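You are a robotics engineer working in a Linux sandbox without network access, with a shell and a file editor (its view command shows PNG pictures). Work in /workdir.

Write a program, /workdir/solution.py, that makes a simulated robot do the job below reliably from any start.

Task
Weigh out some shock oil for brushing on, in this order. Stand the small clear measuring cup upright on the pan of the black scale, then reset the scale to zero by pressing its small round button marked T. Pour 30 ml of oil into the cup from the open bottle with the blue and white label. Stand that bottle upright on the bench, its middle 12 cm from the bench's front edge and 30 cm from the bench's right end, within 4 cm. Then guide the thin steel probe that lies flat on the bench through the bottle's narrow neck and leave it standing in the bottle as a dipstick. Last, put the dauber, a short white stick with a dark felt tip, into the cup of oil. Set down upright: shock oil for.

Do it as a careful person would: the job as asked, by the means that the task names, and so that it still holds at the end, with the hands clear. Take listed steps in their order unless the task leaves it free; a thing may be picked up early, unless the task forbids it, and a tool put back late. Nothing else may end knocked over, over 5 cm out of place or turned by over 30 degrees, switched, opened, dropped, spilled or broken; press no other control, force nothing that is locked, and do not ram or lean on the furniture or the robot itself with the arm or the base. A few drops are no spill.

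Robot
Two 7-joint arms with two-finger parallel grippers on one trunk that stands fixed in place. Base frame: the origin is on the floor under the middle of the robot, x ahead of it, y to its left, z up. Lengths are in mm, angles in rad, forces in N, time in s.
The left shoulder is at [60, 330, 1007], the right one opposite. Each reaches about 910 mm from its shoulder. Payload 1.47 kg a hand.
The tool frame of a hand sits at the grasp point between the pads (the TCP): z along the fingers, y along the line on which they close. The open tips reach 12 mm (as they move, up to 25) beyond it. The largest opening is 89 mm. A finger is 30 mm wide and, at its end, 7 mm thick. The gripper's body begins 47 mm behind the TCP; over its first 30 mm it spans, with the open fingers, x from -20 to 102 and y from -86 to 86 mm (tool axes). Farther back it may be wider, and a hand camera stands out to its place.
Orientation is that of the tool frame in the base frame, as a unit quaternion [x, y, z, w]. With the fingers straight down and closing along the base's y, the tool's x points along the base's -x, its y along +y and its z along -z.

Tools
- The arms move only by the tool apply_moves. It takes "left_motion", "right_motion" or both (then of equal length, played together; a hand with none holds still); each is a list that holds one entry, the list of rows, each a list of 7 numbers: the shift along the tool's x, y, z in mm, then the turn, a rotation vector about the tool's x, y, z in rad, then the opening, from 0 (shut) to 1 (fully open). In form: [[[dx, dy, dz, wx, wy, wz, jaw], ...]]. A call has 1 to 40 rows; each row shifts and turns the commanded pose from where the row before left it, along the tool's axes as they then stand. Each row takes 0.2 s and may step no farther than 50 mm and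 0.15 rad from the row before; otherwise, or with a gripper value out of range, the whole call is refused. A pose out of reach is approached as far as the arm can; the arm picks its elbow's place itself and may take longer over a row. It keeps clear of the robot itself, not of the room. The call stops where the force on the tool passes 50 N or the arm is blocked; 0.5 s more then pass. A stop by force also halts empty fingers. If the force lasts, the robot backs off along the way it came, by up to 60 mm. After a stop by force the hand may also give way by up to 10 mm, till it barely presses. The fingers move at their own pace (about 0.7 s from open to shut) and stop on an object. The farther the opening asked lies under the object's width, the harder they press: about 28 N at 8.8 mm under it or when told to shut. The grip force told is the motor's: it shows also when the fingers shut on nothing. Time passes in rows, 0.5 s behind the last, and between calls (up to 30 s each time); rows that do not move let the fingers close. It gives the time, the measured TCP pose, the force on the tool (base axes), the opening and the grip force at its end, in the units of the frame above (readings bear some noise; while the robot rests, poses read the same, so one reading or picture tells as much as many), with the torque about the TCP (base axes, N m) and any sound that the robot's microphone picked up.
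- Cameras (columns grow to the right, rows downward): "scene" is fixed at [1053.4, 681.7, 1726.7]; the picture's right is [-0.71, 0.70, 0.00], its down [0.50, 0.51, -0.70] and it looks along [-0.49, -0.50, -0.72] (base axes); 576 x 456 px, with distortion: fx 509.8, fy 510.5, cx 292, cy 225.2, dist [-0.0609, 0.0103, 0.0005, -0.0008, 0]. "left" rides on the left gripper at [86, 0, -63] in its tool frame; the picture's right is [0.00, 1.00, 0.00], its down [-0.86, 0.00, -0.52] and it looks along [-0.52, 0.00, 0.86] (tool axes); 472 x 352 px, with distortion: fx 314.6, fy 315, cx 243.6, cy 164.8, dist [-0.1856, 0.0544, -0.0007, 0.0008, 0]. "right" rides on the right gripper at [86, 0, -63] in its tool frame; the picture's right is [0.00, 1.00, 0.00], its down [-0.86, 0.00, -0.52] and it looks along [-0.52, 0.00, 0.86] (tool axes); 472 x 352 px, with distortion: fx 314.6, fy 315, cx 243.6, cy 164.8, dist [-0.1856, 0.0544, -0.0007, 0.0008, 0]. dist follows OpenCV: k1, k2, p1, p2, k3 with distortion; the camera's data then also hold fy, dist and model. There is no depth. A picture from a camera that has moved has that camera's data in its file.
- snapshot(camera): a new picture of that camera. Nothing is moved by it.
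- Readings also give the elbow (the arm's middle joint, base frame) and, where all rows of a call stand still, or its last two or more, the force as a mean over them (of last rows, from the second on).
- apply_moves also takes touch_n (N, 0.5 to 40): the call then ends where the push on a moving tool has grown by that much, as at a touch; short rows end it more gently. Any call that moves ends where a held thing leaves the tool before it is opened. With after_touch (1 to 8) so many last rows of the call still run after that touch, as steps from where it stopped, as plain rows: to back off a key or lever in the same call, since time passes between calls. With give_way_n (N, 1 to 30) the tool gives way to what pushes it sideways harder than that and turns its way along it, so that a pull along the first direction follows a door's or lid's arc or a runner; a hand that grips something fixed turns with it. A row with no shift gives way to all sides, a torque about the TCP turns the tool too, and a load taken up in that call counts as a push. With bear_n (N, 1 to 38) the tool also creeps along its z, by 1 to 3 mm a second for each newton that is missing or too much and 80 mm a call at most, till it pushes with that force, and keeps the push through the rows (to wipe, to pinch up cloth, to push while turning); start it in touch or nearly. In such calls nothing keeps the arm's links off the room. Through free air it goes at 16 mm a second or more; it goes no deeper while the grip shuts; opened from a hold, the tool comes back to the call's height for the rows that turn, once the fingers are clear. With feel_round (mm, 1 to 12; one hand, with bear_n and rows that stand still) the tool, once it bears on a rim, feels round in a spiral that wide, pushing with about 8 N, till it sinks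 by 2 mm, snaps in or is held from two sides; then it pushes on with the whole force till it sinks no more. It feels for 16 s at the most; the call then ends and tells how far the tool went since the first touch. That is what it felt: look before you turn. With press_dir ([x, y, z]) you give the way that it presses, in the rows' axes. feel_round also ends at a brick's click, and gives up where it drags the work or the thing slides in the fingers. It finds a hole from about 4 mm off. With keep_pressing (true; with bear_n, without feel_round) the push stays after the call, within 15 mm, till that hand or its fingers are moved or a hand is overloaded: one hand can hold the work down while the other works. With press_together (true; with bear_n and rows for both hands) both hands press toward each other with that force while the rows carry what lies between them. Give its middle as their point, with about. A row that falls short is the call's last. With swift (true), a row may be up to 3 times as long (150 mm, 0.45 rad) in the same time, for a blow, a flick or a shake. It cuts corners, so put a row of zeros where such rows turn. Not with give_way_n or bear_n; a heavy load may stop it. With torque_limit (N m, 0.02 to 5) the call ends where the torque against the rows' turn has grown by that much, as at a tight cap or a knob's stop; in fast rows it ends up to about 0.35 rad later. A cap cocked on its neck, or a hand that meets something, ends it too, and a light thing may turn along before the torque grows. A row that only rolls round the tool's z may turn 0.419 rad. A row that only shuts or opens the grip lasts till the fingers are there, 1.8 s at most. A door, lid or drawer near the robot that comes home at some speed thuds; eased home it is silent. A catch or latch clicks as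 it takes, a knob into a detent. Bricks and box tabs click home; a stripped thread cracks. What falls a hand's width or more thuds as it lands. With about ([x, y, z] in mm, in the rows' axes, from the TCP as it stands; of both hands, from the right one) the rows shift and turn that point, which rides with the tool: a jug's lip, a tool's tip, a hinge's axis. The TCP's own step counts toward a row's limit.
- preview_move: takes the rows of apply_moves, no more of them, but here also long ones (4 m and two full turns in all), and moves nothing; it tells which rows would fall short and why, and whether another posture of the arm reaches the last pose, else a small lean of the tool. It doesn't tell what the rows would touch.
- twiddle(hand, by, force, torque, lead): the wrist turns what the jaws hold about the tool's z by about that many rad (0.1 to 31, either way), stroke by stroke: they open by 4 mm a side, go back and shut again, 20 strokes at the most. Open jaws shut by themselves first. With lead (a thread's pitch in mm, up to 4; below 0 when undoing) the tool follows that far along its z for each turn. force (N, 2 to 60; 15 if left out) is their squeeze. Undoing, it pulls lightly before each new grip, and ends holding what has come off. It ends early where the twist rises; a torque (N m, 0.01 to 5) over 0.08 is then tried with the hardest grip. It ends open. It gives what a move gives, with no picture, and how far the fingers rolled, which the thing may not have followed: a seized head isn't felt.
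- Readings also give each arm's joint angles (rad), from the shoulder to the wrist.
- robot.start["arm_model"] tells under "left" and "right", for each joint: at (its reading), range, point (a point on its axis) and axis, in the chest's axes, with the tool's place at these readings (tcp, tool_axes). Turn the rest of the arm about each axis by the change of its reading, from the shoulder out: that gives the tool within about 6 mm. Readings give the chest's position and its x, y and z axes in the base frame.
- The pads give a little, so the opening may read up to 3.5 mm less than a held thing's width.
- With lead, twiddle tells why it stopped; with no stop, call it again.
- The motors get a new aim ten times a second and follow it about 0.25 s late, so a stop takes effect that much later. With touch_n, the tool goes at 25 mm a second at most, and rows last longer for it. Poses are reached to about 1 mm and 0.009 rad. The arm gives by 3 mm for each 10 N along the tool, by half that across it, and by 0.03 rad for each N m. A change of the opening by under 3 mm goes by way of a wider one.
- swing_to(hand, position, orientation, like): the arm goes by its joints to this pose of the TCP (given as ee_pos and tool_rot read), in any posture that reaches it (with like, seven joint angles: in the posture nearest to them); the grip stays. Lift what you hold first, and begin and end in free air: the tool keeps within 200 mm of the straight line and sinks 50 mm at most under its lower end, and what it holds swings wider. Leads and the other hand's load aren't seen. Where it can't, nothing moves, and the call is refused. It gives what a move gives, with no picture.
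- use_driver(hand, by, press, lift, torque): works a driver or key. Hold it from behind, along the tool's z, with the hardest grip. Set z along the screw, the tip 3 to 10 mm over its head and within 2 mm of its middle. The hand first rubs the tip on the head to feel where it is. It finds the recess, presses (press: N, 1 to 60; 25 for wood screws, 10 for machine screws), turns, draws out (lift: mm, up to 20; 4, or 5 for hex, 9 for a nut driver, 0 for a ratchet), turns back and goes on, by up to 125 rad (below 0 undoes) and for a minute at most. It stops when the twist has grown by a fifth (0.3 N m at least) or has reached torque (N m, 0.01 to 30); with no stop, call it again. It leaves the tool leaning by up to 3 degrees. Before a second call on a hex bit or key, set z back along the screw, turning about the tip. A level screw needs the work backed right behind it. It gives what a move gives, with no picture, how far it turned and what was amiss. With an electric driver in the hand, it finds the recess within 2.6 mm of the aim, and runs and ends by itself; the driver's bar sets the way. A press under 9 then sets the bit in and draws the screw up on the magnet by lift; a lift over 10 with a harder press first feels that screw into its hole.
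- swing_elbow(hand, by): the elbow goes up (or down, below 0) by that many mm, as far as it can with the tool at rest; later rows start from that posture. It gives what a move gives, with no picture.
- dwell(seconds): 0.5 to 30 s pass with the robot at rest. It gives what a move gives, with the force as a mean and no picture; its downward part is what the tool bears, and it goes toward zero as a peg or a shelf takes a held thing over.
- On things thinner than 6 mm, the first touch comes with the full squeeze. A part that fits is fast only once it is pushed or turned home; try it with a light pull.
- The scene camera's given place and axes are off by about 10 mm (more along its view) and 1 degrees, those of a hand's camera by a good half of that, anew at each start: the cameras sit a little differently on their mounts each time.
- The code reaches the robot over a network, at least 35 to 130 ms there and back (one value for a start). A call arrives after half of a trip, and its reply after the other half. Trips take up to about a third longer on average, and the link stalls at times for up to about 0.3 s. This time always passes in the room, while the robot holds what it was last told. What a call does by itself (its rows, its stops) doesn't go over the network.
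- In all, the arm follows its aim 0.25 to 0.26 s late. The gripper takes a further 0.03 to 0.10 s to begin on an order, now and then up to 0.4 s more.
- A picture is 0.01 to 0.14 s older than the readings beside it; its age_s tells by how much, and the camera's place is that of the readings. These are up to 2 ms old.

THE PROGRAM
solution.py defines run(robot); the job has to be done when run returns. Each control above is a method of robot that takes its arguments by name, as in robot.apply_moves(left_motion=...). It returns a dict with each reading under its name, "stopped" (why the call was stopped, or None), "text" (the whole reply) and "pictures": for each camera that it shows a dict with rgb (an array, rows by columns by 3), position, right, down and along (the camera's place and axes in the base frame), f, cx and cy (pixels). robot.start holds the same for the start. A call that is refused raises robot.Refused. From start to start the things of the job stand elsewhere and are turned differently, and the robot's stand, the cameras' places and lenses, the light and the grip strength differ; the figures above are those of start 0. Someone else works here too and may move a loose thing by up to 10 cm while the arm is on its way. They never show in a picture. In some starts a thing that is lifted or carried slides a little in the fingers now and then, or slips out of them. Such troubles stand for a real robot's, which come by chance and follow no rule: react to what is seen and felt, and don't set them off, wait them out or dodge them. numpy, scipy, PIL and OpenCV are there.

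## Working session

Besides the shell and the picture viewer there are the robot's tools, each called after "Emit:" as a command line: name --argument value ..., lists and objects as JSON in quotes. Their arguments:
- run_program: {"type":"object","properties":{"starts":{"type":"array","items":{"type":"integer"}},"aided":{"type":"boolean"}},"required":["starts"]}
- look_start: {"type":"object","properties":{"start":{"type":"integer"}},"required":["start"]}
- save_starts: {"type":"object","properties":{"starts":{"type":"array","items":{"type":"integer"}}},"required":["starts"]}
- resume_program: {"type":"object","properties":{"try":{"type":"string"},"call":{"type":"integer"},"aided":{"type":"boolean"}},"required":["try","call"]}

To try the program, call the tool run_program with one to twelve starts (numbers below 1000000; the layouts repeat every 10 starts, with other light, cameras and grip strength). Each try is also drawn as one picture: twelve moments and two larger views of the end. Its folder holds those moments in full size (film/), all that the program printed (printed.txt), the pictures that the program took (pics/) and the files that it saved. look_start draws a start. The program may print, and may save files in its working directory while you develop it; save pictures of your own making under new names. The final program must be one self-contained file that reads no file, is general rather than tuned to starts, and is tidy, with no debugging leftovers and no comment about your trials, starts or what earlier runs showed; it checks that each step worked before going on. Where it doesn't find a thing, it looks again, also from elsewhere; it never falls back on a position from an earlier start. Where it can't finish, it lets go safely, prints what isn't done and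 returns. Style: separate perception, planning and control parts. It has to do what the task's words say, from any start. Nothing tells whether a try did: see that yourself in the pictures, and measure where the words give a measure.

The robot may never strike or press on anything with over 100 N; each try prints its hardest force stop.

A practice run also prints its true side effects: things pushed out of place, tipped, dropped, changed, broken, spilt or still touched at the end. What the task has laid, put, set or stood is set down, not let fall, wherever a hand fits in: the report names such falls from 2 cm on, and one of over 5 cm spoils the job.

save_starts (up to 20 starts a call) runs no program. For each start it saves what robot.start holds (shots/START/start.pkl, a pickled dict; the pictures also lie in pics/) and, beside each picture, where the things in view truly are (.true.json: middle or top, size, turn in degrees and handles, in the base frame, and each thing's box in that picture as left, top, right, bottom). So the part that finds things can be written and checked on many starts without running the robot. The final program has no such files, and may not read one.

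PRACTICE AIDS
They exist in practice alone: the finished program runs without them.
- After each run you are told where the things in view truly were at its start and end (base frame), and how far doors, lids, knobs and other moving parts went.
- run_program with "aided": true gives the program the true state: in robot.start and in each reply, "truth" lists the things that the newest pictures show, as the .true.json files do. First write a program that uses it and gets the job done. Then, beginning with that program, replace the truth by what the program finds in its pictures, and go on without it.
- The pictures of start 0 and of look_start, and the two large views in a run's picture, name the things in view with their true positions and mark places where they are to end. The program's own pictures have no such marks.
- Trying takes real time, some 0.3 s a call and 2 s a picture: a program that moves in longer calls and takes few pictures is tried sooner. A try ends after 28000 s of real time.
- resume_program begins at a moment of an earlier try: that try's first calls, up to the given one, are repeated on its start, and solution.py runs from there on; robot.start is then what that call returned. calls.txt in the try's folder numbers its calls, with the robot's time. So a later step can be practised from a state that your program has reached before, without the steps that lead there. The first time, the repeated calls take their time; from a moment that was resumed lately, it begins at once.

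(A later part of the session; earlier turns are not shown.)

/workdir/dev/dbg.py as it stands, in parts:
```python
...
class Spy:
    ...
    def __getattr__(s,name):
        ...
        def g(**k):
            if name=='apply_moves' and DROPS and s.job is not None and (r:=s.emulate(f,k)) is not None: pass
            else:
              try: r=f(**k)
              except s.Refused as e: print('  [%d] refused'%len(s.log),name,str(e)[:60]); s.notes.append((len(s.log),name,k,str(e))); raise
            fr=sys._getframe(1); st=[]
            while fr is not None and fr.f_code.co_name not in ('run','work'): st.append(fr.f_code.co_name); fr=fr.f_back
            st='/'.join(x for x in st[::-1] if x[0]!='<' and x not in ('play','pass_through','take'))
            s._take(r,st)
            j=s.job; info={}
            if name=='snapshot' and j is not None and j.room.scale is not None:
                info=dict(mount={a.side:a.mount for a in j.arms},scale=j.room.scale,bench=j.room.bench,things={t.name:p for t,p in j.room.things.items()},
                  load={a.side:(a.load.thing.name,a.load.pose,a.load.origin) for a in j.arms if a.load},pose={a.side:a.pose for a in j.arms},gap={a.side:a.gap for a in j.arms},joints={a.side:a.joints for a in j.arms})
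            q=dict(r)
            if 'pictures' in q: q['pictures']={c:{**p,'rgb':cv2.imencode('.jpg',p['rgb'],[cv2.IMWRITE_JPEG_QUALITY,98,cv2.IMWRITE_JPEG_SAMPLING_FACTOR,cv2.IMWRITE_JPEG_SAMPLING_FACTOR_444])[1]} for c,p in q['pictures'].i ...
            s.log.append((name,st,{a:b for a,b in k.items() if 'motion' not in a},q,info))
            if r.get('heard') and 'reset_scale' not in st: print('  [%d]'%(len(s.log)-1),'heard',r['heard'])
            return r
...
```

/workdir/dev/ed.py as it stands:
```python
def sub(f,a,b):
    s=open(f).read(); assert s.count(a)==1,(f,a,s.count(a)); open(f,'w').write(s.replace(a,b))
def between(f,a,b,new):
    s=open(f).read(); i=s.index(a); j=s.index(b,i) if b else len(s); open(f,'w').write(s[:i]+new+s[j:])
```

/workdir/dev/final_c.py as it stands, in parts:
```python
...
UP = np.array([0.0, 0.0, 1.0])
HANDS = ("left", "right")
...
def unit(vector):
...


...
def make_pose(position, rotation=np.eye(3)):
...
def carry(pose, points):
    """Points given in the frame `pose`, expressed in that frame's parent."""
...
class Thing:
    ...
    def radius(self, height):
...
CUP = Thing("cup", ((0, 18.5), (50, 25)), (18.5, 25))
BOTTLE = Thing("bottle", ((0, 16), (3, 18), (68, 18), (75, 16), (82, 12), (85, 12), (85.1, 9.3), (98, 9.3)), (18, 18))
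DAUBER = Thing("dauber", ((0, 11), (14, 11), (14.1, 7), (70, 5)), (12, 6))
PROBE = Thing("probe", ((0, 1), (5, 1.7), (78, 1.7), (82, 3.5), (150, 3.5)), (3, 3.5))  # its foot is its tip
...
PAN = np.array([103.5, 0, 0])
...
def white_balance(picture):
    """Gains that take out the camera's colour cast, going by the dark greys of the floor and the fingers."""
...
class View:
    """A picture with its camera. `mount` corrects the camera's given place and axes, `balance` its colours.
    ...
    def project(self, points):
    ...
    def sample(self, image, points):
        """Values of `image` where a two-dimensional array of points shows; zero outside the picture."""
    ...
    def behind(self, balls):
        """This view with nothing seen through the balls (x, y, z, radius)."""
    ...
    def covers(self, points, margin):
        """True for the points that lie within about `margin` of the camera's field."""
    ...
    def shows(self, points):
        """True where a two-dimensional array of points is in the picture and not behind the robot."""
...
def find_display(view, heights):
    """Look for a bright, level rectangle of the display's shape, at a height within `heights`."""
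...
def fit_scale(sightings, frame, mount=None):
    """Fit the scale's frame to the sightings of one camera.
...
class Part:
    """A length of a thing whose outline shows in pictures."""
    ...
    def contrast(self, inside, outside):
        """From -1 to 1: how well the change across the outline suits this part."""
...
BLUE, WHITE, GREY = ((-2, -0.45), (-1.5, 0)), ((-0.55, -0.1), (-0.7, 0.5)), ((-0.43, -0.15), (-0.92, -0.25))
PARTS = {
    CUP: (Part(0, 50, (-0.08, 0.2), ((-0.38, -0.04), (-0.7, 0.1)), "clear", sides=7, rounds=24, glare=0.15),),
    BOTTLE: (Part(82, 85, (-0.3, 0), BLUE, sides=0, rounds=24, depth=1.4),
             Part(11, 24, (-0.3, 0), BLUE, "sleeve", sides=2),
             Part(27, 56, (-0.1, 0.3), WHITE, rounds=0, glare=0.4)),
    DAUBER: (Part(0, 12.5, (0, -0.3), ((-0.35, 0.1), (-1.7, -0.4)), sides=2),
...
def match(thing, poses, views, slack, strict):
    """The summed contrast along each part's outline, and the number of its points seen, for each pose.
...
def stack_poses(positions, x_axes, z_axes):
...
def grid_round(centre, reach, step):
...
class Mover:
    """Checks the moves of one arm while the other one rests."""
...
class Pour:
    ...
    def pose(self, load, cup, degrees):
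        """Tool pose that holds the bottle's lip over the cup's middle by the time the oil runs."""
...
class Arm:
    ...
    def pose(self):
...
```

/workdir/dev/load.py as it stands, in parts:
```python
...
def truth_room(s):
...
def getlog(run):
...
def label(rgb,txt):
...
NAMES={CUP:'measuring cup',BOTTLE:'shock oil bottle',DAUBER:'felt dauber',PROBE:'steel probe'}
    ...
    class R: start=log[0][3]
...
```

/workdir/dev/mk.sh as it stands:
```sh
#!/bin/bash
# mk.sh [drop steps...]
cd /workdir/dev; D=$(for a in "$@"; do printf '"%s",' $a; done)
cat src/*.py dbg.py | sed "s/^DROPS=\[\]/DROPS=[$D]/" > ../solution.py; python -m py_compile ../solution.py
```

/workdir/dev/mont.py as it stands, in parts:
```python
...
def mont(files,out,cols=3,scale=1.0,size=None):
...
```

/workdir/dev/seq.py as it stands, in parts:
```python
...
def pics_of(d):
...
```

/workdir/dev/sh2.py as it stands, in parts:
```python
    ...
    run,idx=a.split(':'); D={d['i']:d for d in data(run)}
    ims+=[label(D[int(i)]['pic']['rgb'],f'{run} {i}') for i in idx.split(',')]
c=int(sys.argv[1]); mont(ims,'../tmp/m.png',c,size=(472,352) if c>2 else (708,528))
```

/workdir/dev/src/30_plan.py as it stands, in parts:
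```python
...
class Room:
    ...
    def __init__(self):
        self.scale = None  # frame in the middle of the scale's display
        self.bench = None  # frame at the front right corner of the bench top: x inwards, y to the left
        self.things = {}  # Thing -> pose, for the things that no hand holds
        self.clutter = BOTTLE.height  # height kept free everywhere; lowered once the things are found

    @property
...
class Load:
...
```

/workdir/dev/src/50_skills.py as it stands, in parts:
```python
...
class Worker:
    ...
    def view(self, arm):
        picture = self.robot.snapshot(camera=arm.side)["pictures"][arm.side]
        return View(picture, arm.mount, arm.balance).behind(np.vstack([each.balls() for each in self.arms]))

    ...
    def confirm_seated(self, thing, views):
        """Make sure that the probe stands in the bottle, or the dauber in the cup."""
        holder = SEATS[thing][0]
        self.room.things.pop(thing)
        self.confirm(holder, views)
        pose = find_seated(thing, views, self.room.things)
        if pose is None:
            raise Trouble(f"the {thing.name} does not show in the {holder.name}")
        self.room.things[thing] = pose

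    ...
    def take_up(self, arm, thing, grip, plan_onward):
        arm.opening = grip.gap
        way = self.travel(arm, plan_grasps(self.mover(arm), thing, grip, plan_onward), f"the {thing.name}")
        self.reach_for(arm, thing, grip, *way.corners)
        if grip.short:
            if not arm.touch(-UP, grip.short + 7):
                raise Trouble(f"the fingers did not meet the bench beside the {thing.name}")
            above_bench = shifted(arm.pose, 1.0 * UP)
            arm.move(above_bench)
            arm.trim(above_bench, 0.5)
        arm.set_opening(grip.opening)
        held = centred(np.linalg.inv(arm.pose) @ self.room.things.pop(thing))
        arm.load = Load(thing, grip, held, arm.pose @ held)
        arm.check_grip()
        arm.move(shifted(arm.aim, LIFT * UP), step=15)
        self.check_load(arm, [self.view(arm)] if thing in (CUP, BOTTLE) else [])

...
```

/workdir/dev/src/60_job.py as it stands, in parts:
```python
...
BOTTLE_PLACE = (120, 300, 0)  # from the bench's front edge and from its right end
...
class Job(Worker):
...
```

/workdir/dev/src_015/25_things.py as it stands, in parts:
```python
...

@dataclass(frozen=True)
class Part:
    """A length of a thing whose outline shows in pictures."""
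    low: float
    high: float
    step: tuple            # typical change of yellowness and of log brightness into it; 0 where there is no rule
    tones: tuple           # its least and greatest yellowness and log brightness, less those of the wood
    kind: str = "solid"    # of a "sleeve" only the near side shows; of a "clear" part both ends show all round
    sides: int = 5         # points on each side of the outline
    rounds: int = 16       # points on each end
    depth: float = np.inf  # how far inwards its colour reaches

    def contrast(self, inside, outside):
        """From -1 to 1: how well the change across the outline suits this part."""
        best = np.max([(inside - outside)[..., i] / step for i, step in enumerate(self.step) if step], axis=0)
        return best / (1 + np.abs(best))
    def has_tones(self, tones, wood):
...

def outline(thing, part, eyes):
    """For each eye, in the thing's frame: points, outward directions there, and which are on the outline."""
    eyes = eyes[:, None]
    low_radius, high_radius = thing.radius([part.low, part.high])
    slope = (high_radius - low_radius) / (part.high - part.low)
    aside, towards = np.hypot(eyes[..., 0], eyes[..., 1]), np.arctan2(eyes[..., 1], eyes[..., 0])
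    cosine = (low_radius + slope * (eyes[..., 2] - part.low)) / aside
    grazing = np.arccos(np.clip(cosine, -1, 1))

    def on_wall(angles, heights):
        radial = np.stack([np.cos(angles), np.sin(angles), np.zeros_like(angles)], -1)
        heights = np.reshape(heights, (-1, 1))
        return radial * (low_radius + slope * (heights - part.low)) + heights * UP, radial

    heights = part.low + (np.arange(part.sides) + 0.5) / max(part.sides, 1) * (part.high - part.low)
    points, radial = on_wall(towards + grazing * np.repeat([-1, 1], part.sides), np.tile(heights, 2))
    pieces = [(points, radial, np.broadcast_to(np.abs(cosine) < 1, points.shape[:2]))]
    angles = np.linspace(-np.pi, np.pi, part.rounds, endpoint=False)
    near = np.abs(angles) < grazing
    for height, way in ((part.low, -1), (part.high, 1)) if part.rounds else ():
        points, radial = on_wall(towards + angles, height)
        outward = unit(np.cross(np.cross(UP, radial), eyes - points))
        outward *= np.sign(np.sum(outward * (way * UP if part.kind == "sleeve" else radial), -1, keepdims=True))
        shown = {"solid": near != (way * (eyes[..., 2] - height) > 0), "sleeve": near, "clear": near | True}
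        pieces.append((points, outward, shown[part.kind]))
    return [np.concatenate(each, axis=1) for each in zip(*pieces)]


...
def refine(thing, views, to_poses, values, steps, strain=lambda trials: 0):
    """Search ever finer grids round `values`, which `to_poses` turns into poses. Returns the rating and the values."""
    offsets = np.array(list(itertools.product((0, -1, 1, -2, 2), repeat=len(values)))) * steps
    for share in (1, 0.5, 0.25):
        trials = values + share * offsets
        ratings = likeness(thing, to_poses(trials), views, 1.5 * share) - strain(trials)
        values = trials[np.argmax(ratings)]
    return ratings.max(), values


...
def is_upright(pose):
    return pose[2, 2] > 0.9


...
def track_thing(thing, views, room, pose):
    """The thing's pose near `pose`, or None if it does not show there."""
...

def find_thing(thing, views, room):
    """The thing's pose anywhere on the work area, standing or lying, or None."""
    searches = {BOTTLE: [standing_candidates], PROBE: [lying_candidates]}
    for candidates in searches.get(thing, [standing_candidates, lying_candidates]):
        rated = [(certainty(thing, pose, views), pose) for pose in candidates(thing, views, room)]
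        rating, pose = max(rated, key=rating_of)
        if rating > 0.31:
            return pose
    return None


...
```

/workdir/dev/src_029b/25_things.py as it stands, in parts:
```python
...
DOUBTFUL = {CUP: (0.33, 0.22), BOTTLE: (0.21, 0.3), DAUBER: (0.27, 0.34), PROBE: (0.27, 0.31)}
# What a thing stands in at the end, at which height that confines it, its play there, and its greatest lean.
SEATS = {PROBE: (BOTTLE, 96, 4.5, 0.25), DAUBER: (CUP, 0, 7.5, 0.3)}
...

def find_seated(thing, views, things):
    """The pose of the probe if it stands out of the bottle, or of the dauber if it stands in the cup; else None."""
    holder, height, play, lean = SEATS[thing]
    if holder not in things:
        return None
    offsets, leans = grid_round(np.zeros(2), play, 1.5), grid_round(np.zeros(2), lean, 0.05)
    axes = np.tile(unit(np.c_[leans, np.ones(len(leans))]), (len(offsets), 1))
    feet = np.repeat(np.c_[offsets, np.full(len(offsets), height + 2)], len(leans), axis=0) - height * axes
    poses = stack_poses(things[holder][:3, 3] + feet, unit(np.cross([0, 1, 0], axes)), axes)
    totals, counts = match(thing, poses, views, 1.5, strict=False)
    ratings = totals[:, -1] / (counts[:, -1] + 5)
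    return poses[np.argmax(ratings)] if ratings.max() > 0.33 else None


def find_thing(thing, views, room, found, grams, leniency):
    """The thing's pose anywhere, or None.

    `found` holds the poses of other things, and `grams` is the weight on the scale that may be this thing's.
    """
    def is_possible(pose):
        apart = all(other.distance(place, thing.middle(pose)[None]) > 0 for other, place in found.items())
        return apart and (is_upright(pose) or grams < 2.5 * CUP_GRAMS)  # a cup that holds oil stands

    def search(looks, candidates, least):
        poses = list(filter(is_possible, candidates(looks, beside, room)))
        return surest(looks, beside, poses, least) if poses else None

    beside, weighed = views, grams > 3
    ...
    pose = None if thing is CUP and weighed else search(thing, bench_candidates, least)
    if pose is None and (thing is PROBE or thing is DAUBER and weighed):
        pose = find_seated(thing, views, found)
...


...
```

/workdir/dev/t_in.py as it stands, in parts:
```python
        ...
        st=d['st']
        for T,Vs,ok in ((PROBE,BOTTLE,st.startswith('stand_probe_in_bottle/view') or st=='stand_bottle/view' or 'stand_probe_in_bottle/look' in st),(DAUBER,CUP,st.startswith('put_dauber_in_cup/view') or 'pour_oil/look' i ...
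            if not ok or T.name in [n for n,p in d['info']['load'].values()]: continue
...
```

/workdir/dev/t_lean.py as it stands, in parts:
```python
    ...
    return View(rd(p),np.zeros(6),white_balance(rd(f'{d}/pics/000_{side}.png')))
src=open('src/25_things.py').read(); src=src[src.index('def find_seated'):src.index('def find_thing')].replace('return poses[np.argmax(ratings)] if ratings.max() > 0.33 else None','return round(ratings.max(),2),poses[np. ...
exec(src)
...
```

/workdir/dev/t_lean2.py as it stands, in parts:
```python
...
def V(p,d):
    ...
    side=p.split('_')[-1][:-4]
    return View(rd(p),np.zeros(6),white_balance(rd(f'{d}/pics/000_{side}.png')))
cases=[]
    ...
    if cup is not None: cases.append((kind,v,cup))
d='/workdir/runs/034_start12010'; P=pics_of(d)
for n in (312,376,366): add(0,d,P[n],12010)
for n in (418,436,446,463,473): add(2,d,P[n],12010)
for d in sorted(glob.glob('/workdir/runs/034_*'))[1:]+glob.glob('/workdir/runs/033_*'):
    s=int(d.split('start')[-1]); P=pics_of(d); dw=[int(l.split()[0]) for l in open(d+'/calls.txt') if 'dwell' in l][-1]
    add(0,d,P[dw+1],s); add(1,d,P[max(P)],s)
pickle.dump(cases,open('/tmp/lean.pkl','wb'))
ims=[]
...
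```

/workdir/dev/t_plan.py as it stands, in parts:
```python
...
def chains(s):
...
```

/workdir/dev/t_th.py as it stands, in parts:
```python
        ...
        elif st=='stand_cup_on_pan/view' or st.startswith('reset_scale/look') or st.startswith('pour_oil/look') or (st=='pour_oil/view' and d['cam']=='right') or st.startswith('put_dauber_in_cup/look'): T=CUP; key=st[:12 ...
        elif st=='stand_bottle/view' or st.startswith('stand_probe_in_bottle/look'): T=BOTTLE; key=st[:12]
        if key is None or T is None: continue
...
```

View /workdir/tmp/z.png

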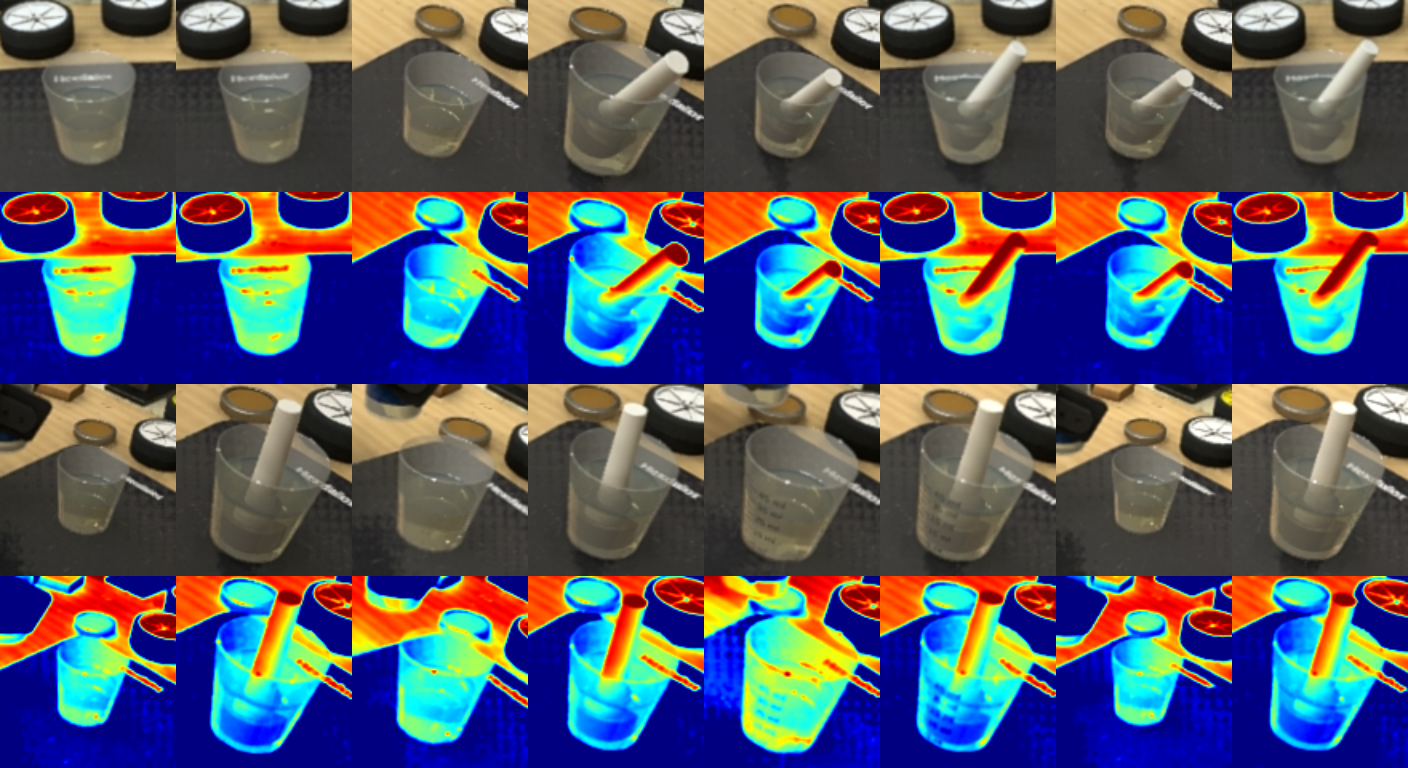

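```bash
cd /workdir/dev; export OMP_NUM_THREADS=1 OPENBLAS_NUM_THREADS=1; cat > t_lean3.py <<'E'
from load import *
cases=pickle.load(open('/tmp/lean.pkl','rb'))
def poses_for(cup,play=7.5,lean=0.6,height=0):
    offsets, leans = grid_round(np.zeros(2), play, play/3), grid_round(np.zeros(2), lean, 0.05)
    axes = np.tile(unit(np.c_[leans, np.ones(len(leans))]), (len(offsets), 1))
    feet = np.repeat(np.c_[offsets, np.full(len(offsets), height + 2)], len(leans), axis=0) - height * axes
    return stack_poses(cup[:3, 3] + feet, unit(np.cross([0, 1, 0], axes)), axes)
T=replace(DAUBER,name='x')
for name,part,slack,strict in (
  ('old strict',PARTS[DAUBER][1],1.5,True),('old 3',PARTS[DAUBER][1],3,False),('old 3 strict',PARTS[DAUBER][1],3,True),
  ('a',Part(32,70,(-0.1,0.25),((-0.55,-0.1),(-0.35,0.6)),sides=8,rounds=8,glare=0.35),3,True),
  ('b',Part(32,70,(-0.1,0.25),((-0.55,-0.1),(-0.35,0.6)),sides=8,rounds=8,glare=0.35),4,True),
  ('c',Part(32,70,(-0.1,0.25),WHITE,sides=8,rounds=8,glare=0.35),3,False),
  ('d',Part(32,70,(-0.1,0.25),((-0.55,-0.1),(-0.42,0.6)),sides=8,rounds=8,glare=0.35),3,True)):
    PARTS[T]=(part,); r={0:[],1:[],2:[]}
    for k,v,cup in cases:
        t,c=match(T,poses_for(cup),[v],slack,strict); r[k].append((t[:,-1]/(c[:,-1]+5)).max())
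    print(name,'none',np.sort(r[0])[-5:],'upright',np.sort(r[1])[:4],'lean',np.sort(r[2]))
E
python t_lean3.py
```

```text
old strict none [0.28 0.28 0.28 0.29 0.29] upright [0.37 0.39 0.39 0.39] lean [0.29 0.3  0.34 0.41 0.41]
old 3 none [0.37 0.37 0.38 0.38 0.39] upright [0.46 0.47 0.48 0.49] lean [0.38 0.4  0.4  0.52 0.52]
old 3 strict none [0.33 0.34 0.34 0.34 0.35] upright [0.46 0.47 0.48 0.49] lean [0.35 0.35 0.37 0.52 0.52]
a none [0.23 0.23 0.27 0.31 0.32] upright [0.53 0.54 0.54 0.55] lean [0.35 0.36 0.37 0.57 0.57]
b none [0.25 0.29 0.3  0.36 0.37] upright [0.56 0.56 0.56 0.57] lean [0.43 0.45 0.49 0.6  0.6 ]
c none [0.38 0.39 0.39 0.39 0.4 ] upright [0.53 0.54 0.54 0.55] lean [0.42 0.43 0.44 0.57 0.57]
d none [0.29 0.29 0.32 0.33 0.34] upright [0.53 0.54 0.54 0.55] lean [0.38 0.4  0.4  0.57 0.57]
```

```bash
cd /workdir/dev; export OMP_NUM_THREADS=1 OPENBLAS_NUM_THREADS=1; sed -i '/^T=replace/,$d' t_lean3.py; cat >> t_lean3.py <<'E'
for lo,ylim,blim in ((36,-0.1,-0.35),(36,-0.12,-0.4),(40,-0.1,-0.3),(34,-0.1,-0.4)):
  for mode in (0,1,2):
    r={0:[],1:[],2:[]}
    for k,v,cup in cases:
        P=poses_for(cup); ax=P[:,None,:3,3]+np.linspace(lo,67,10)[:,None]*P[:,None,:3,2]
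        side=10*unit(np.cross(P[:,None,:3,2],ax-v.eye))
        t=v.sample(v.tones,ax); ok=(t[...,0]<ylim)&(t[...,1]>blim)
        c=np.minimum(*[PARTS[DAUBER][1].contrast(t,v.sample(v.tones,ax+s*side)) for s in (-1,1)])
        r[k].append([ok,c,np.where(ok,c,-0.1)][mode].mean(1).max())
    print(lo,ylim,blim,mode,'none',np.sort(r[0])[-5:],'upright',np.sort(r[1])[:4],'lean',np.sort(r[2]))
E
python t_lean3.py
```

```text
36 -0.1 -0.35 0 none [1. 1. 1. 1. 1.] upright [1. 1. 1. 1.] lean [1. 1. 1. 1. 1.]
36 -0.1 -0.35 1 none [0.42 0.45 0.45 0.46 0.47] upright [0.63 0.64 0.65 0.66] lean [0.58 0.6  0.62 0.69 0.69]
36 -0.1 -0.35 2 none [0.27 0.27 0.28 0.31 0.35] upright [0.63 0.64 0.65 0.66] lean [0.58 0.6  0.61 0.69 0.69]
36 -0.12 -0.4 0 none [1. 1. 1. 1. 1.] upright [1. 1. 1. 1.] lean [1. 1. 1. 1. 1.]
36 -0.12 -0.4 1 none [0.42 0.45 0.45 0.46 0.47] upright [0.63 0.64 0.65 0.66] lean [0.58 0.6  0.62 0.69 0.69]
36 -0.12 -0.4 2 none [0.29 0.3  0.32 0.33 0.35] upright [0.63 0.64 0.65 0.65] lean [0.58 0.6  0.62 0.69 0.69]
40 -0.1 -0.3 0 none [0.9 0.9 1.  1.  1. ] upright [1. 1. 1. 1.] lean [1. 1. 1. 1. 1.]
40 -0.1 -0.3 1 none [0.48 0.48 0.5  0.51 0.53] upright [0.64 0.64 0.66 0.67] lean [0.61 0.62 0.63 0.7  0.7 ]
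40 -0.1 -0.3 2 none [0.21 0.25 0.26 0.32 0.35] upright [0.64 0.64 0.66 0.66] lean [0.61 0.62 0.62 0.7  0.7 ]
34 -0.1 -0.4 0 none [1. 1. 1. 1. 1.] upright [1. 1. 1. 1.] lean [1. 1. 1. 1. 1.]
34 -0.1 -0.4 1 none [0.41 0.41 0.42 0.43 0.43] upright [0.63 0.64 0.65 0.66] lean [0.58 0.59 0.6  0.68 0.69]
34 -0.1 -0.4 2 none [0.29 0.29 0.33 0.33 0.34] upright [0.63 0.64 0.65 0.65] lean [0.58 0.59 0.6  0.68 0.69]
```

```bash
cd /workdir/dev; export OMP_NUM_THREADS=1 OPENBLAS_NUM_THREADS=1; cp -r src src_c; python - <<'E'
from ed import *
f='src/25_things.py'
between(f,'# What a thing stands in at the end','\n\ndef outline','''

@dataclass(frozen=True)
class Seat:
    """How a thin thing stands in its holder."""
    holder: Thing
    height: float  # at which the holder confines it
    play: float    # that it has there
    lean: float    # its greatest slope
    shown: Part    # the length of it that stands out


SEATS = {PROBE: Seat(BOTTLE, 96, 4.5, 0.25, replace(PARTS[PROBE][1], low=104, high=146)),
         DAUBER: Seat(CUP, 0, 7.5, 0.6, replace(PARTS[DAUBER][1], low=36, high=67, tones=(WHITE[0], (-0.4, 0.7))))}
''')
between(f,'    holder, height, play, lean = SEATS[thing]','\n\ndef find_thing','''    seat = SEATS[thing]
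    if seat.holder not in things:
        return None
    offsets, leans = grid_round(np.zeros(2), seat.play, seat.play / 3), grid_round(np.zeros(2), seat.lean, 0.05)
    axes = np.tile(unit(np.c_[leans, np.ones(len(leans))]), (len(offsets), 1))
    confined = np.repeat(np.c_[offsets, np.full(len(offsets), seat.height + 2)], len(leans), axis=0)
    poses = stack_poses(things[seat.holder][:3, 3] + confined - seat.height * axes,
                        unit(np.cross([0, 1, 0], axes)), axes)
    ratings = streak(thing, seat.shown, poses, views)
    return poses[np.argmax(ratings)] if ratings.max() > 0.4 else None
''')
sub(f,'def find_seated(','''def streak(thing, part, poses, views):
    """From -1 to 1 for each pose: how well the part's middle line stands out from what lies on both its sides."""
    axes = poses[:, None, :3, 2]
    line = poses[:, None, :3, 3] + np.linspace(part.low, part.high, 12)[:, None] * axes
    totals, counts = np.zeros((2, len(poses)))
    for view in views:
        aside = (thing.radius(part.low) + 4) * unit(np.cross(axes, line - view.eye))
        middle, *sides = (view.sample(view.tones, line + way * aside) for way in (0, -1, 1))
        contrast = np.minimum(*(part.contrast(middle, side) for side in sides))
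        shown = view.shows(line)
        totals += np.sum(shown * np.where(part.has_tones(middle), contrast, -0.1), axis=1)
        counts += shown.sum(axis=1)
    return totals / (counts + 2)


def find_seated(''')
sub(f,'return pose[2, 2] > 0.9','return pose[2, 2] > 0.7')
sub('src/50_skills.py','holder = SEATS[thing][0]','holder = SEATS[thing].holder')
E
cat > t_streak.py <<'E'
from load import *
import sys
src=open('src/25_things.py').read(); src=src[src.index('def find_seated'):src.index('def find_thing')]
exec(src.replace('def find_seated','def new').replace('return poses[np.argmax(ratings)] if ratings.max() > 0.4 else None','return ratings.max()'))
res={}
for d in sorted(glob.glob('/workdir/runs/0[23]*/log.pkl')):
    run=d.split('/')[-2].replace('_start','.'); 
    if int(run[:3])<26: continue
    log=getlog(run); bal={s:white_balance(log[0][3]['pictures'][s]) for s in HANDS}; chains={a.side:a.chain for a in Job(type('R',(),{'start':log[0][3]})).arms}
    T={}; group=[]; last={}
    for i,(n,st,k,r,info) in enumerate(log):
        for t in r.get('truth',[]): T[t['name']]=t
        if n!='snapshot' or not info or not T: continue
        c=k['camera']; step=st.split('/')[0]
        def mk(r=r,c=c,info=info):
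            balls=np.vstack([Mover(chains[s],None,None,info['gap'][s],None,0).balls(info['pose'][s],info['joints'][s]) for s in HANDS])
            return View(r['pictures'][c],info['mount'][c],bal[c]).behind(balls)
        def rate(thing,views,tag):
            h=SEATS[thing].holder; a,b=T.get(NAMES[thing]),T.get(NAMES[h])
            if not a or not b or b['tilt']>5 or (thing is DAUBER and b['centre'][2]<895): return
            inside=np.linalg.norm(np.subtract(a['centre'],b['centre'])[:2])<14
            res.setdefault((thing.name,tag,inside),[]).append((round(new(thing,views,{h:make_pose(np.array(b['centre'])-h.height/2*UP)}),2),run,i))
        if step=='survey':
            group.append(mk)
            if len(group)==4:
                vs=[g() for g in group]; rate(PROBE,vs,'survey'); rate(DAUBER,vs,'survey')
        else: group=[]
        if st=='stand_probe_in_bottle/view': rate(PROBE,[mk()],'check')
        if st.startswith('put_dauber_in_cup/look_at_scale'): rate(DAUBER,[mk()],'check')
        if st=='stand_bottle/view' and not info['load']: rate(PROBE,[mk()],'check')
for k,v in sorted(res.items()): v.sort(reverse=not k[2]); print(k,len(v),[(float(a),b,c) for a,b,c in v[:6]])
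r={0:[],1:[],2:[]}
for k,v,cup in pickle.load(open('/tmp/lean.pkl','rb')): r[k].append(new(DAUBER,[v],{CUP:cup}))
print('none',np.sort(r[0])[-5:],'upright',np.sort(r[1])[:4],'lean',np.sort(r[2]))
E
time python t_streak.py
```

```text
('dauber', 'check', np.True_) 36 [(0.56, '029.50', 279), (0.56, '029.55', 278), (0.56, '029.57', 284), (0.56, '029.60', 290), (0.56, '030.64', 278), (0.56, '030.70', 283)]
('dauber', 'survey', np.False_) 16 [(0.28, '028.41', 355), (0.28, '028.41', 127), (0.23, '030.71', 272), (0.21, '028.49', 138), (0.19, '027.2', 285), (0.18, '033.6054', 119)]
('probe', 'check', np.False_) 37 [(0.33, '027.34', 289), (0.28, '030.66', 201), (0.25, '026.27', 217), (0.24, '033.11109', 213), (0.24, '026.158', 216), (0.24, '026.128', 216)]
('probe', 'check', np.True_) 37 [(0.35, '029.59', 264), (0.38, '029.57', 250), (0.38, '033.4032', 239), (0.42, '033.2010', 253), (0.43, '029.58', 246), (0.46, '029.52', 245)]
('probe', 'survey', np.False_) 62 [(0.41, '027.36', 48), (0.39, '029.56', 49), (0.35, '033.8076', 49), (0.34, '033.2010', 60), (0.33, '030.70', 63), (0.33, '029.60', 62)]
('probe', 'survey', np.True_) 4 [(0.32, '027.36', 371), (0.33, '027.2', 358), (0.47, '030.71', 272), (0.52, '027.34', 425)]
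none [0.25 0.25 0.27 0.29 0.31] upright [0.55 0.55 0.56 0.56] lean [0.5  0.51 0.53 0.59 0.59]
real	0m34.576s
user	0m30.416s
sys	0m3.981s
```

```bash
cd /workdir/dev; export OMP_NUM_THREADS=1 OPENBLAS_NUM_THREADS=1; python - <<'E'
s=open('t_streak.py').read()
s=s.replace("res={}","res={}; cases=[]").replace("            res.setdefault(","            if thing is PROBE: cases.append((tag,bool(inside),run,i,views,make_pose(np.array(b['centre'])-h.height/2*UP)))\n            if 0: res.setdefault(")
s=s[:s.index('for k,v in sorted(res')]+"""
for c in cases:
    for v in c[4]: v.rgb=np.uint8(np.clip(v.rgb,0,255))
    c[4][:]=[v for v in c[4] if v.covers(c[5][None,:3,3]+100*UP,60)[0]]
pickle.dump(cases,open('/tmp/probe.pkl','wb'))
"""
open('t_streak2.py','w').write(s)
E
python t_streak2.py; cat > t_streak3.py <<'E'
from load import *
cases=pickle.load(open('/tmp/probe.pkl','rb'))
def poses_for(cup,play=4.5,lean=0.25,height=96):
    offsets, leans = grid_round(np.zeros(2), play, play/3), grid_round(np.zeros(2), lean, 0.05)
    axes = np.tile(unit(np.c_[leans, np.ones(len(leans))]), (len(offsets), 1))
    feet = np.repeat(np.c_[offsets, np.full(len(offsets), height + 2)], len(leans), axis=0) - height * axes
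    return stack_poses(cup[:3, 3] + feet, unit(np.cross([0, 1, 0], axes)), axes)
def old(P,vs,T=PROBE,sl=1.5,strict=False):
    t,c=match(T,P,vs,sl,strict); return t[:,-1]/(c[:,-1]+5)
T=replace(PROBE,name='x'); PARTS[T]=(replace(PARTS[PROBE][1],low=102),)
for name,f in (('old',old),('top',lambda P,vs:old(P,vs,T)),('top2',lambda P,vs:old(P,vs,T,2.5)),('streak',lambda P,vs:streak(PROBE,SEATS[PROBE].shown,P,vs)),('streak free',lambda P,vs:streak(PROBE,replace(SEATS[PROBE].shown,tones=((-9,9),(-9,9))),P,vs))):
    res={}
    for tag,ins,run,i,vs,h in cases: res.setdefault((tag,ins),[]).append(f(poses_for(h),vs).max())
    print(name,*[(k,np.sort(v)[:4] if k[1] else np.sort(v)[-4:]) for k,v in sorted(res.items())])
E
python t_streak3.py
```

```text
old (('check', False), array([0.27, 0.28, 0.28, 0.45])) (('check', True), array([0.48, 0.48, 0.49, 0.49])) (('survey', False), array([0.41, 0.41, 0.41, 0.41])) (('survey', True), array([0.43, 0.43, 0.47, 0.51]))
top (('check', False), array([0.29, 0.3 , 0.31, 0.51])) (('check', True), array([0.52, 0.54, 0.54, 0.54])) (('survey', False), array([0.47, 0.48, 0.48, 0.5 ])) (('survey', True), array([0.44, 0.45, 0.5 , 0.52]))
top2 (('check', False), array([0.35, 0.35, 0.38, 0.66])) (('check', True), array([0.55, 0.56, 0.56, 0.56])) (('survey', False), array([0.54, 0.54, 0.55, 0.58])) (('survey', True), array([0.48, 0.51, 0.57, 0.59]))
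streak (('check', False), array([0.24, 0.25, 0.28, 0.33])) (('check', True), array([0.35, 0.38, 0.38, 0.42])) (('survey', False), array([0.34, 0.35, 0.39, 0.41])) (('survey', True), array([0.32, 0.33, 0.47, 0.52]))
streak free (('check', False), array([0.43, 0.44, 0.46, 0.62])) (('check', True), array([0.56, 0.57, 0.57, 0.57])) (('survey', False), array([0.47, 0.47, 0.48, 0.49])) (('survey', True), array([0.41, 0.45, 0.52, 0.61]))
```

```bash
cd /workdir/dev; export OMP_NUM_THREADS=1 OPENBLAS_NUM_THREADS=1; sed -i '/^for name,f in/,$d' t_streak3.py; cat >> t_streak3.py <<'E'
ims=[]
for tag,ins,run,i,vs,h in cases:
    P=poses_for(h); o=old(P,vs); s=streak(PROBE,SEATS[PROBE].shown,P,vs)
    if tag=='survey' and h[1,3]<0 or (tag=='check' and (o.max()>0.3)!=ins) or (ins and s.max()<0.39) or (not ins and s.max()>0.38):
        print(tag,ins,run,i,len(vs),round(o.max(),2),round(s.max(),2),round(old(P,vs,PROBE,1.5,True).max(),2))
        for v in vs:
            c=v.project(h[:3,3]+110*UP).astype(int)
            if not (-20<c[0]<490 and -20<c[1]<370): continue
            im=cv2.copyMakeBorder(label(v.rgb,''),100,100,100,100,0)[c[1]+35:c[1]+165,c[0]+50:c[0]+150]; im=cv2.resize(im,None,fx=1.5,fy=1.5); cv2.putText(im,f'{run} {i}',(3,14),0,0.5,(0,255,0),1); ims.append(im)
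mont(ims,'/workdir/tmp/z.png',9)
E
python t_streak3.py
```

```text
survey False 027.2 285 2 0.39 0.15 0.3
survey True 027.2 358 2 0.43 0.33 0.35
check False 027.34 289 1 0.45 0.33 0.28
survey False 027.34 326 1 0.33 0.26 0.29
survey True 027.34 425 1 0.47 0.52 0.33
survey False 027.36 48 3 0.38 0.41 0.33
survey False 027.36 296 2 0.41 0.15 0.28
survey True 027.36 371 2 0.43 0.32 0.37
survey False 029.56 49 2 0.37 0.39 0.33
check True 029.57 250 1 0.52 0.38 0.32
check True 029.59 264 1 0.49 0.35 0.29
survey True 030.71 272 2 0.51 0.47 0.36
check True 033.4032 239 1 0.53 0.38 0.33
```

View /workdir/tmp/z.png

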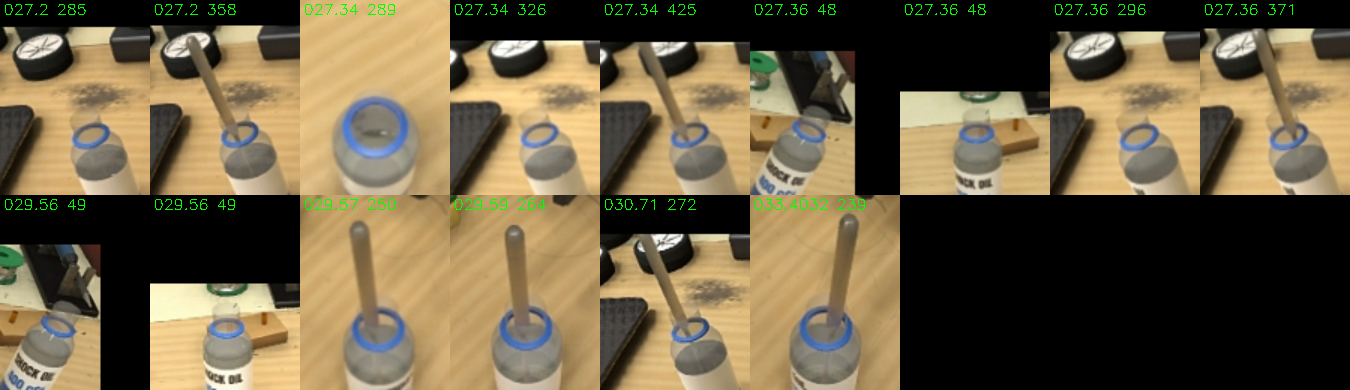

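```bash
cd /workdir/dev; export OMP_NUM_THREADS=1 OPENBLAS_NUM_THREADS=1; sed -i '/^ims=/,$d' t_streak3.py; cat >> t_streak3.py <<'E'
S=SEATS[PROBE].shown; A=[]
for tag,ins,run,i,vs,h in cases:
    if ins:
        P=poses_for(h); p=P[np.argmax(streak(PROBE,replace(S,tones=((-9,9),(-9,9))),P,vs))]
        for v in vs:
            l=carry(p,np.outer(np.linspace(104,146,12),UP))[None]; A.append(v.sample(v.tones,l)[v.shows(l)][:,:2])
A=np.vstack(A); print(np.percentile(A,[0,2,10,50,90,98,100],axis=0).T)
for tones in (((-0.5,0.15),(-1.2,-0.2)),((-0.4,0.12),(-1.1,-0.25)),((-0.3,0.1),(-1.0,-0.25)),((-0.3,0.1),(-0.9,-0.3))):
    res={}
    for tag,ins,run,i,vs,h in cases: res.setdefault((tag,ins,bool(h[1,3]<-100)),[]).append(streak(PROBE,replace(S,tones=tones),poses_for(h),vs).max())
    print(tones,*[(k,np.sort(v)[:4] if k[1] else np.sort(v)[-4:]) for k,v in sorted(res.items())])
E
python t_streak3.py | sed 's/array//g'
```

```text
[[-0.5  -0.42 -0.33 -0.04  0.02  0.05  0.08]
 [-1.86 -1.06 -0.52 -0.41 -0.31 -0.15  0.33]]
((-0.5, 0.15), (-1.2, -0.2)) (('check', False, True), ([-0.02,  0.  ,  0.01,  0.27])) (('check', True, True), ([0.56, 0.57, 0.57, 0.57])) (('survey', False, False), ([0.28, 0.28, 0.3 , 0.31])) (('survey', False, True), ([0.09, 0.1 , 0.11])) (('survey', True, True), ([0.36, 0.37, 0.52, 0.58]))
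((-0.4, 0.12), (-1.1, -0.25)) (('check', False, True), ([-0.03, -0.03, -0.02,  0.22])) (('check', True, True), ([0.56, 0.56, 0.57, 0.57])) (('survey', False, False), ([0.25, 0.26, 0.27, 0.27])) (('survey', False, True), ([0.08, 0.1 , 0.1 ])) (('survey', True, True), ([0.33, 0.41, 0.51, 0.56]))
((-0.3, 0.1), (-1.0, -0.25)) (('check', False, True), ([-0.03, -0.03, -0.03, -0.03])) (('check', True, True), ([0.56, 0.56, 0.56, 0.56])) (('survey', False, False), ([0.22, 0.23, 0.25, 0.27])) (('survey', False, True), ([0.02, 0.09, 0.1 ])) (('survey', True, True), ([0.33, 0.41, 0.51, 0.53]))
((-0.3, 0.1), (-0.9, -0.3)) (('check', False, True), ([-0.04, -0.04, -0.03, -0.03])) (('check', True, True), ([0.56, 0.56, 0.56, 0.56])) (('survey', False, False), ([0.2 , 0.23, 0.24, 0.25])) (('survey', False, True), ([0.01, 0.08, 0.09])) (('survey', True, True), ([0.33, 0.41, 0.49, 0.53]))
```

```bash
cd /workdir/dev; export OMP_NUM_THREADS=1 OPENBLAS_NUM_THREADS=1; python - <<'E'
from ed import *
f='src/25_things.py'
between(f,'@dataclass(frozen=True)\nclass Seat:','\n\ndef outline','''@dataclass(frozen=True)
class Seat:
    """How a thin thing stands in its holder."""
    holder: Thing
    height: float    # at which the holder confines it
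    play: float      # that it has there
    lean: float      # its greatest slope
    shown: Part      # the length of it that stands out
    faintest: float  # least streak that this length makes


SEATS = {PROBE: Seat(BOTTLE, 96, 4.5, 0.25, Part(104, 146, (-0.12, -0.2), ((-0.4, 0.12), (-1.1, -0.22))), 0.22),
         DAUBER: Seat(CUP, 0, 7.5, 0.6, Part(36, 67, (-0.1, 0.3), ((-0.55, -0.1), (-0.4, 0.7))), 0.38)}
''')
sub(f,'ratings.max() > 0.4 else','ratings.max() > seat.faintest else')
sub(f,'if pose is None and (thing is PROBE or','if pose is None and thing in room.handled and (thing is PROBE or')
sub('src/30_plan.py','''        self.scale = None  # frame in the middle of the scale's display
        self.bench = None  # frame at the front right corner of the bench top: x inwards, y to the left
        self.things = {}  # Thing -> pose, for the things that no hand holds
''','''        self.scale = None             # frame in the middle of the scale's display
        self.bench = None             # frame at the front right corner of the bench top: x inwards, y to the left
        self.things = {}              # Thing -> pose, for the things that no hand holds
        self.handled = set()          # the things that a hand has taken up so far
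''')
sub('src/50_skills.py','''        arm.load = Load(thing, grip, held, arm.pose @ held)
''','''        arm.load = Load(thing, grip, held, arm.pose @ held)
        self.room.handled.add(thing)
''')
E
cat > t_lean4.py <<'E'
from load import *
from seq import pics_of
def V(p,d,gain=1):
    def rd(p):
        pic=json.load(open(p[:-3]+'json')); pic['rgb']=np.uint8(np.clip(cv2.imread(p)[...,::-1]*float(gain),0,255)); return pic
    side=p.split('_')[-1][:-4]
    return View(rd(p),np.zeros(6),white_balance(rd(f'{d}/pics/000_{side}.png')))
src=open('src/25_things.py').read(); src=src[src.index('def find_seated'):src.index('def find_thing')]
exec(src.replace('def find_seated','def new').replace('return poses[np.argmax(ratings)] if ratings.max() > seat.faintest else None','return round(float(ratings.max()),2)'))
d='/workdir/runs/034_start12010'; P=pics_of(d); R=truth_room(0); ks=[k for k in P if 470<k<545]
for gain in (1,0.7,1.25):
  vs=[]
  for k in ks:
    vs.append(V(P[k],d,gain))
    if 'left' in P[k] and len(vs)%5==1 and len(vs)>1:
        b=track_thing(BOTTLE,vs[1:],R,make_pose([597,-198,860])); c=track_thing(CUP,vs[1:],R,make_pose([637,0,878]))
        print(gain,k,len(vs),new(PROBE,vs[1:],{BOTTLE:b}),new(DAUBER,vs[1:],{CUP:c}))
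for gain in (1,0.7,1.25):
  out=[]
  for d in sorted(glob.glob('/workdir/runs/034_*'))[1:]:
    s=int(d.split('start')[-1]); P=pics_of(d); ks=sorted(P); R=truth_room(s); v=V(P[ks[-7]],d,gain); w=V(P[ks[-1]],d,gain)
    b=track_thing(BOTTLE,[v],R,make_pose(carry(R.bench,BOTTLE_PLACE))); c=track_thing(CUP,[w],R,make_pose(carry(R.scale,PAN)))
    out.append((new(PROBE,[v],{BOTTLE:b}),new(DAUBER,[w],{CUP:c})))
  print(gain,out)
E
python t_lean4.py
```

```text
Traceback (most recent call last):
  File "/workdir/dev/t_lean4.py", line 17, in <module>
    print(gain,k,len(vs),new(PROBE,vs[1:],{BOTTLE:b}),new(DAUBER,vs[1:],{CUP:c}))
                         ~~~^^^^^^^^^^^^^^^^^^^^^^^^^
  File "<string>", line 9, in new
TypeError: 'NoneType' object is not subscriptable
```

```bash
cd /workdir/dev; export OMP_NUM_THREADS=1 OPENBLAS_NUM_THREADS=1; python - <<'E'
s=open('t_lean4.py').read()
i=s.index("d='/workdir/runs/034_start12010'")
s=s[:i].replace("def V(p,d,gain=1):","M={}\ndef V(p,d,gain=1):").replace("View(rd(p),np.zeros(6)","View(rd(p),M.get((d,side),np.zeros(6))")+'''
def calib(d,s):
    P=pics_of(d); ks=sorted(P); R=truth_room(s)
    for side in HANDS:
        S=[find_display(V(P[k],d),(800,950)) for k in [k for k in ks if side in P[k]][:6]]
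        M[d,side]=fit_scale([x for x in S if x],R.scale)[1]
d='/workdir/runs/034_start12010'; P=pics_of(d); R=truth_room(0); ks=[k for k in P if 420<k<510]; calib(d,0); print(ks)
for gain in (1,0.7,1.25):
  vs=[V(P[k],d,gain) for k in ks]
  print(gain,[(new(PROBE,vs[:n],{BOTTLE:make_pose([597,-198,860])}),new(DAUBER,vs[:n],{CUP:make_pose([637,0,878])})) for n in (5,10,15)])
for gain in (1,0.7,1.25):
  out=[]
  for d in sorted(glob.glob('/workdir/runs/034_*'))[1:]:
    s=int(d.split('start')[-1]); P=pics_of(d); ks=sorted(P); R=truth_room(s)
    if gain==1: calib(d,s)
    v=V(P[ks[-7]],d,gain); w=V(P[ks[-1]],d,gain)
    b=track_thing(BOTTLE,[v],R,make_pose(carry(R.bench,BOTTLE_PLACE))); c=track_thing(CUP,[w],R,make_pose(carry(R.scale,PAN)))
    out.append((new(PROBE,[v],{BOTTLE:b}),new(DAUBER,[w],{CUP:c})))
  print(gain,out)
'''
open('t_lean4.py','w').write(s)
E
python t_lean4.py
```

```text
[426, 428, 432, 436, 446, 453, 455, 459, 463, 473, 480, 482, 486, 490, 500, 507, 509]
1 [(0.43, 0.61), (0.43, 0.62), (0.52, 0.62)]
0.7 [(0.43, 0.61), (0.43, 0.62), (0.5, 0.62)]
1.25 [(0.44, 0.61), (0.44, 0.62), (0.52, 0.62)]
1 [(0.61, 0.58), (0.61, 0.59), (0.59, 0.56), (0.62, 0.59), (0.62, 0.57), (0.59, 0.58), (0.62, 0.58), (0.6, 0.58), (0.58, 0.56)]
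0.7 [(0.61, 0.58), (0.6, 0.58), (0.59, 0.56), (0.62, 0.58), (0.62, 0.57), (0.58, 0.58), (0.62, 0.57), (0.59, 0.57), (0.57, 0.56)]
1.25 [(0.62, 0.59), (0.61, 0.59), (0.59, 0.56), (0.63, 0.6), (0.62, 0.57), (0.59, 0.61), (0.62, 0.58), (0.6, 0.58), (0.58, 0.56)]
```

```bash
cd /workdir/dev; export OMP_NUM_THREADS=1 OPENBLAS_NUM_THREADS=1; sed -i 's/(1,0.7,1.25)/(1,0.45,1.7)/' t_lean4.py; python t_lean4.py | tail -6
sed -i "s/if name=='apply_moves' and DROPS and/if name=='apply_moves' and DROPS and 'truth' in s.start and/" dbg.py; ./mk.sh stand_cup_on_pan stand_probe_in_bottle put_dauber_in_cup
```

```text
1 [(0.43, 0.61), (0.43, 0.62), (0.52, 0.62)]
0.45 [(0.41, 0.6), (0.41, 0.61), (0.48, 0.61)]
1.7 [(0.33, 0.3), (0.33, 0.24), (0.44, 0.22)]
1 [(0.61, 0.58), (0.61, 0.59), (0.59, 0.56), (0.62, 0.59), (0.62, 0.57), (0.59, 0.58), (0.62, 0.58), (0.6, 0.58), (0.58, 0.56)]
0.45 [(0.6, 0.56), (0.59, 0.57), (0.58, 0.54), (0.61, 0.57), (0.61, 0.56), (0.58, 0.57), (0.61, 0.56), (0.58, 0.56), (0.57, 0.54)]
1.7 [(0.6, 0.58), (0.61, 0.48), (0.58, 0.47), (0.62, 0.46), (0.61, 0.51), (0.58, 0.38), (0.61, 0.46), (0.59, 0.55), (0.56, 0.48)]
```

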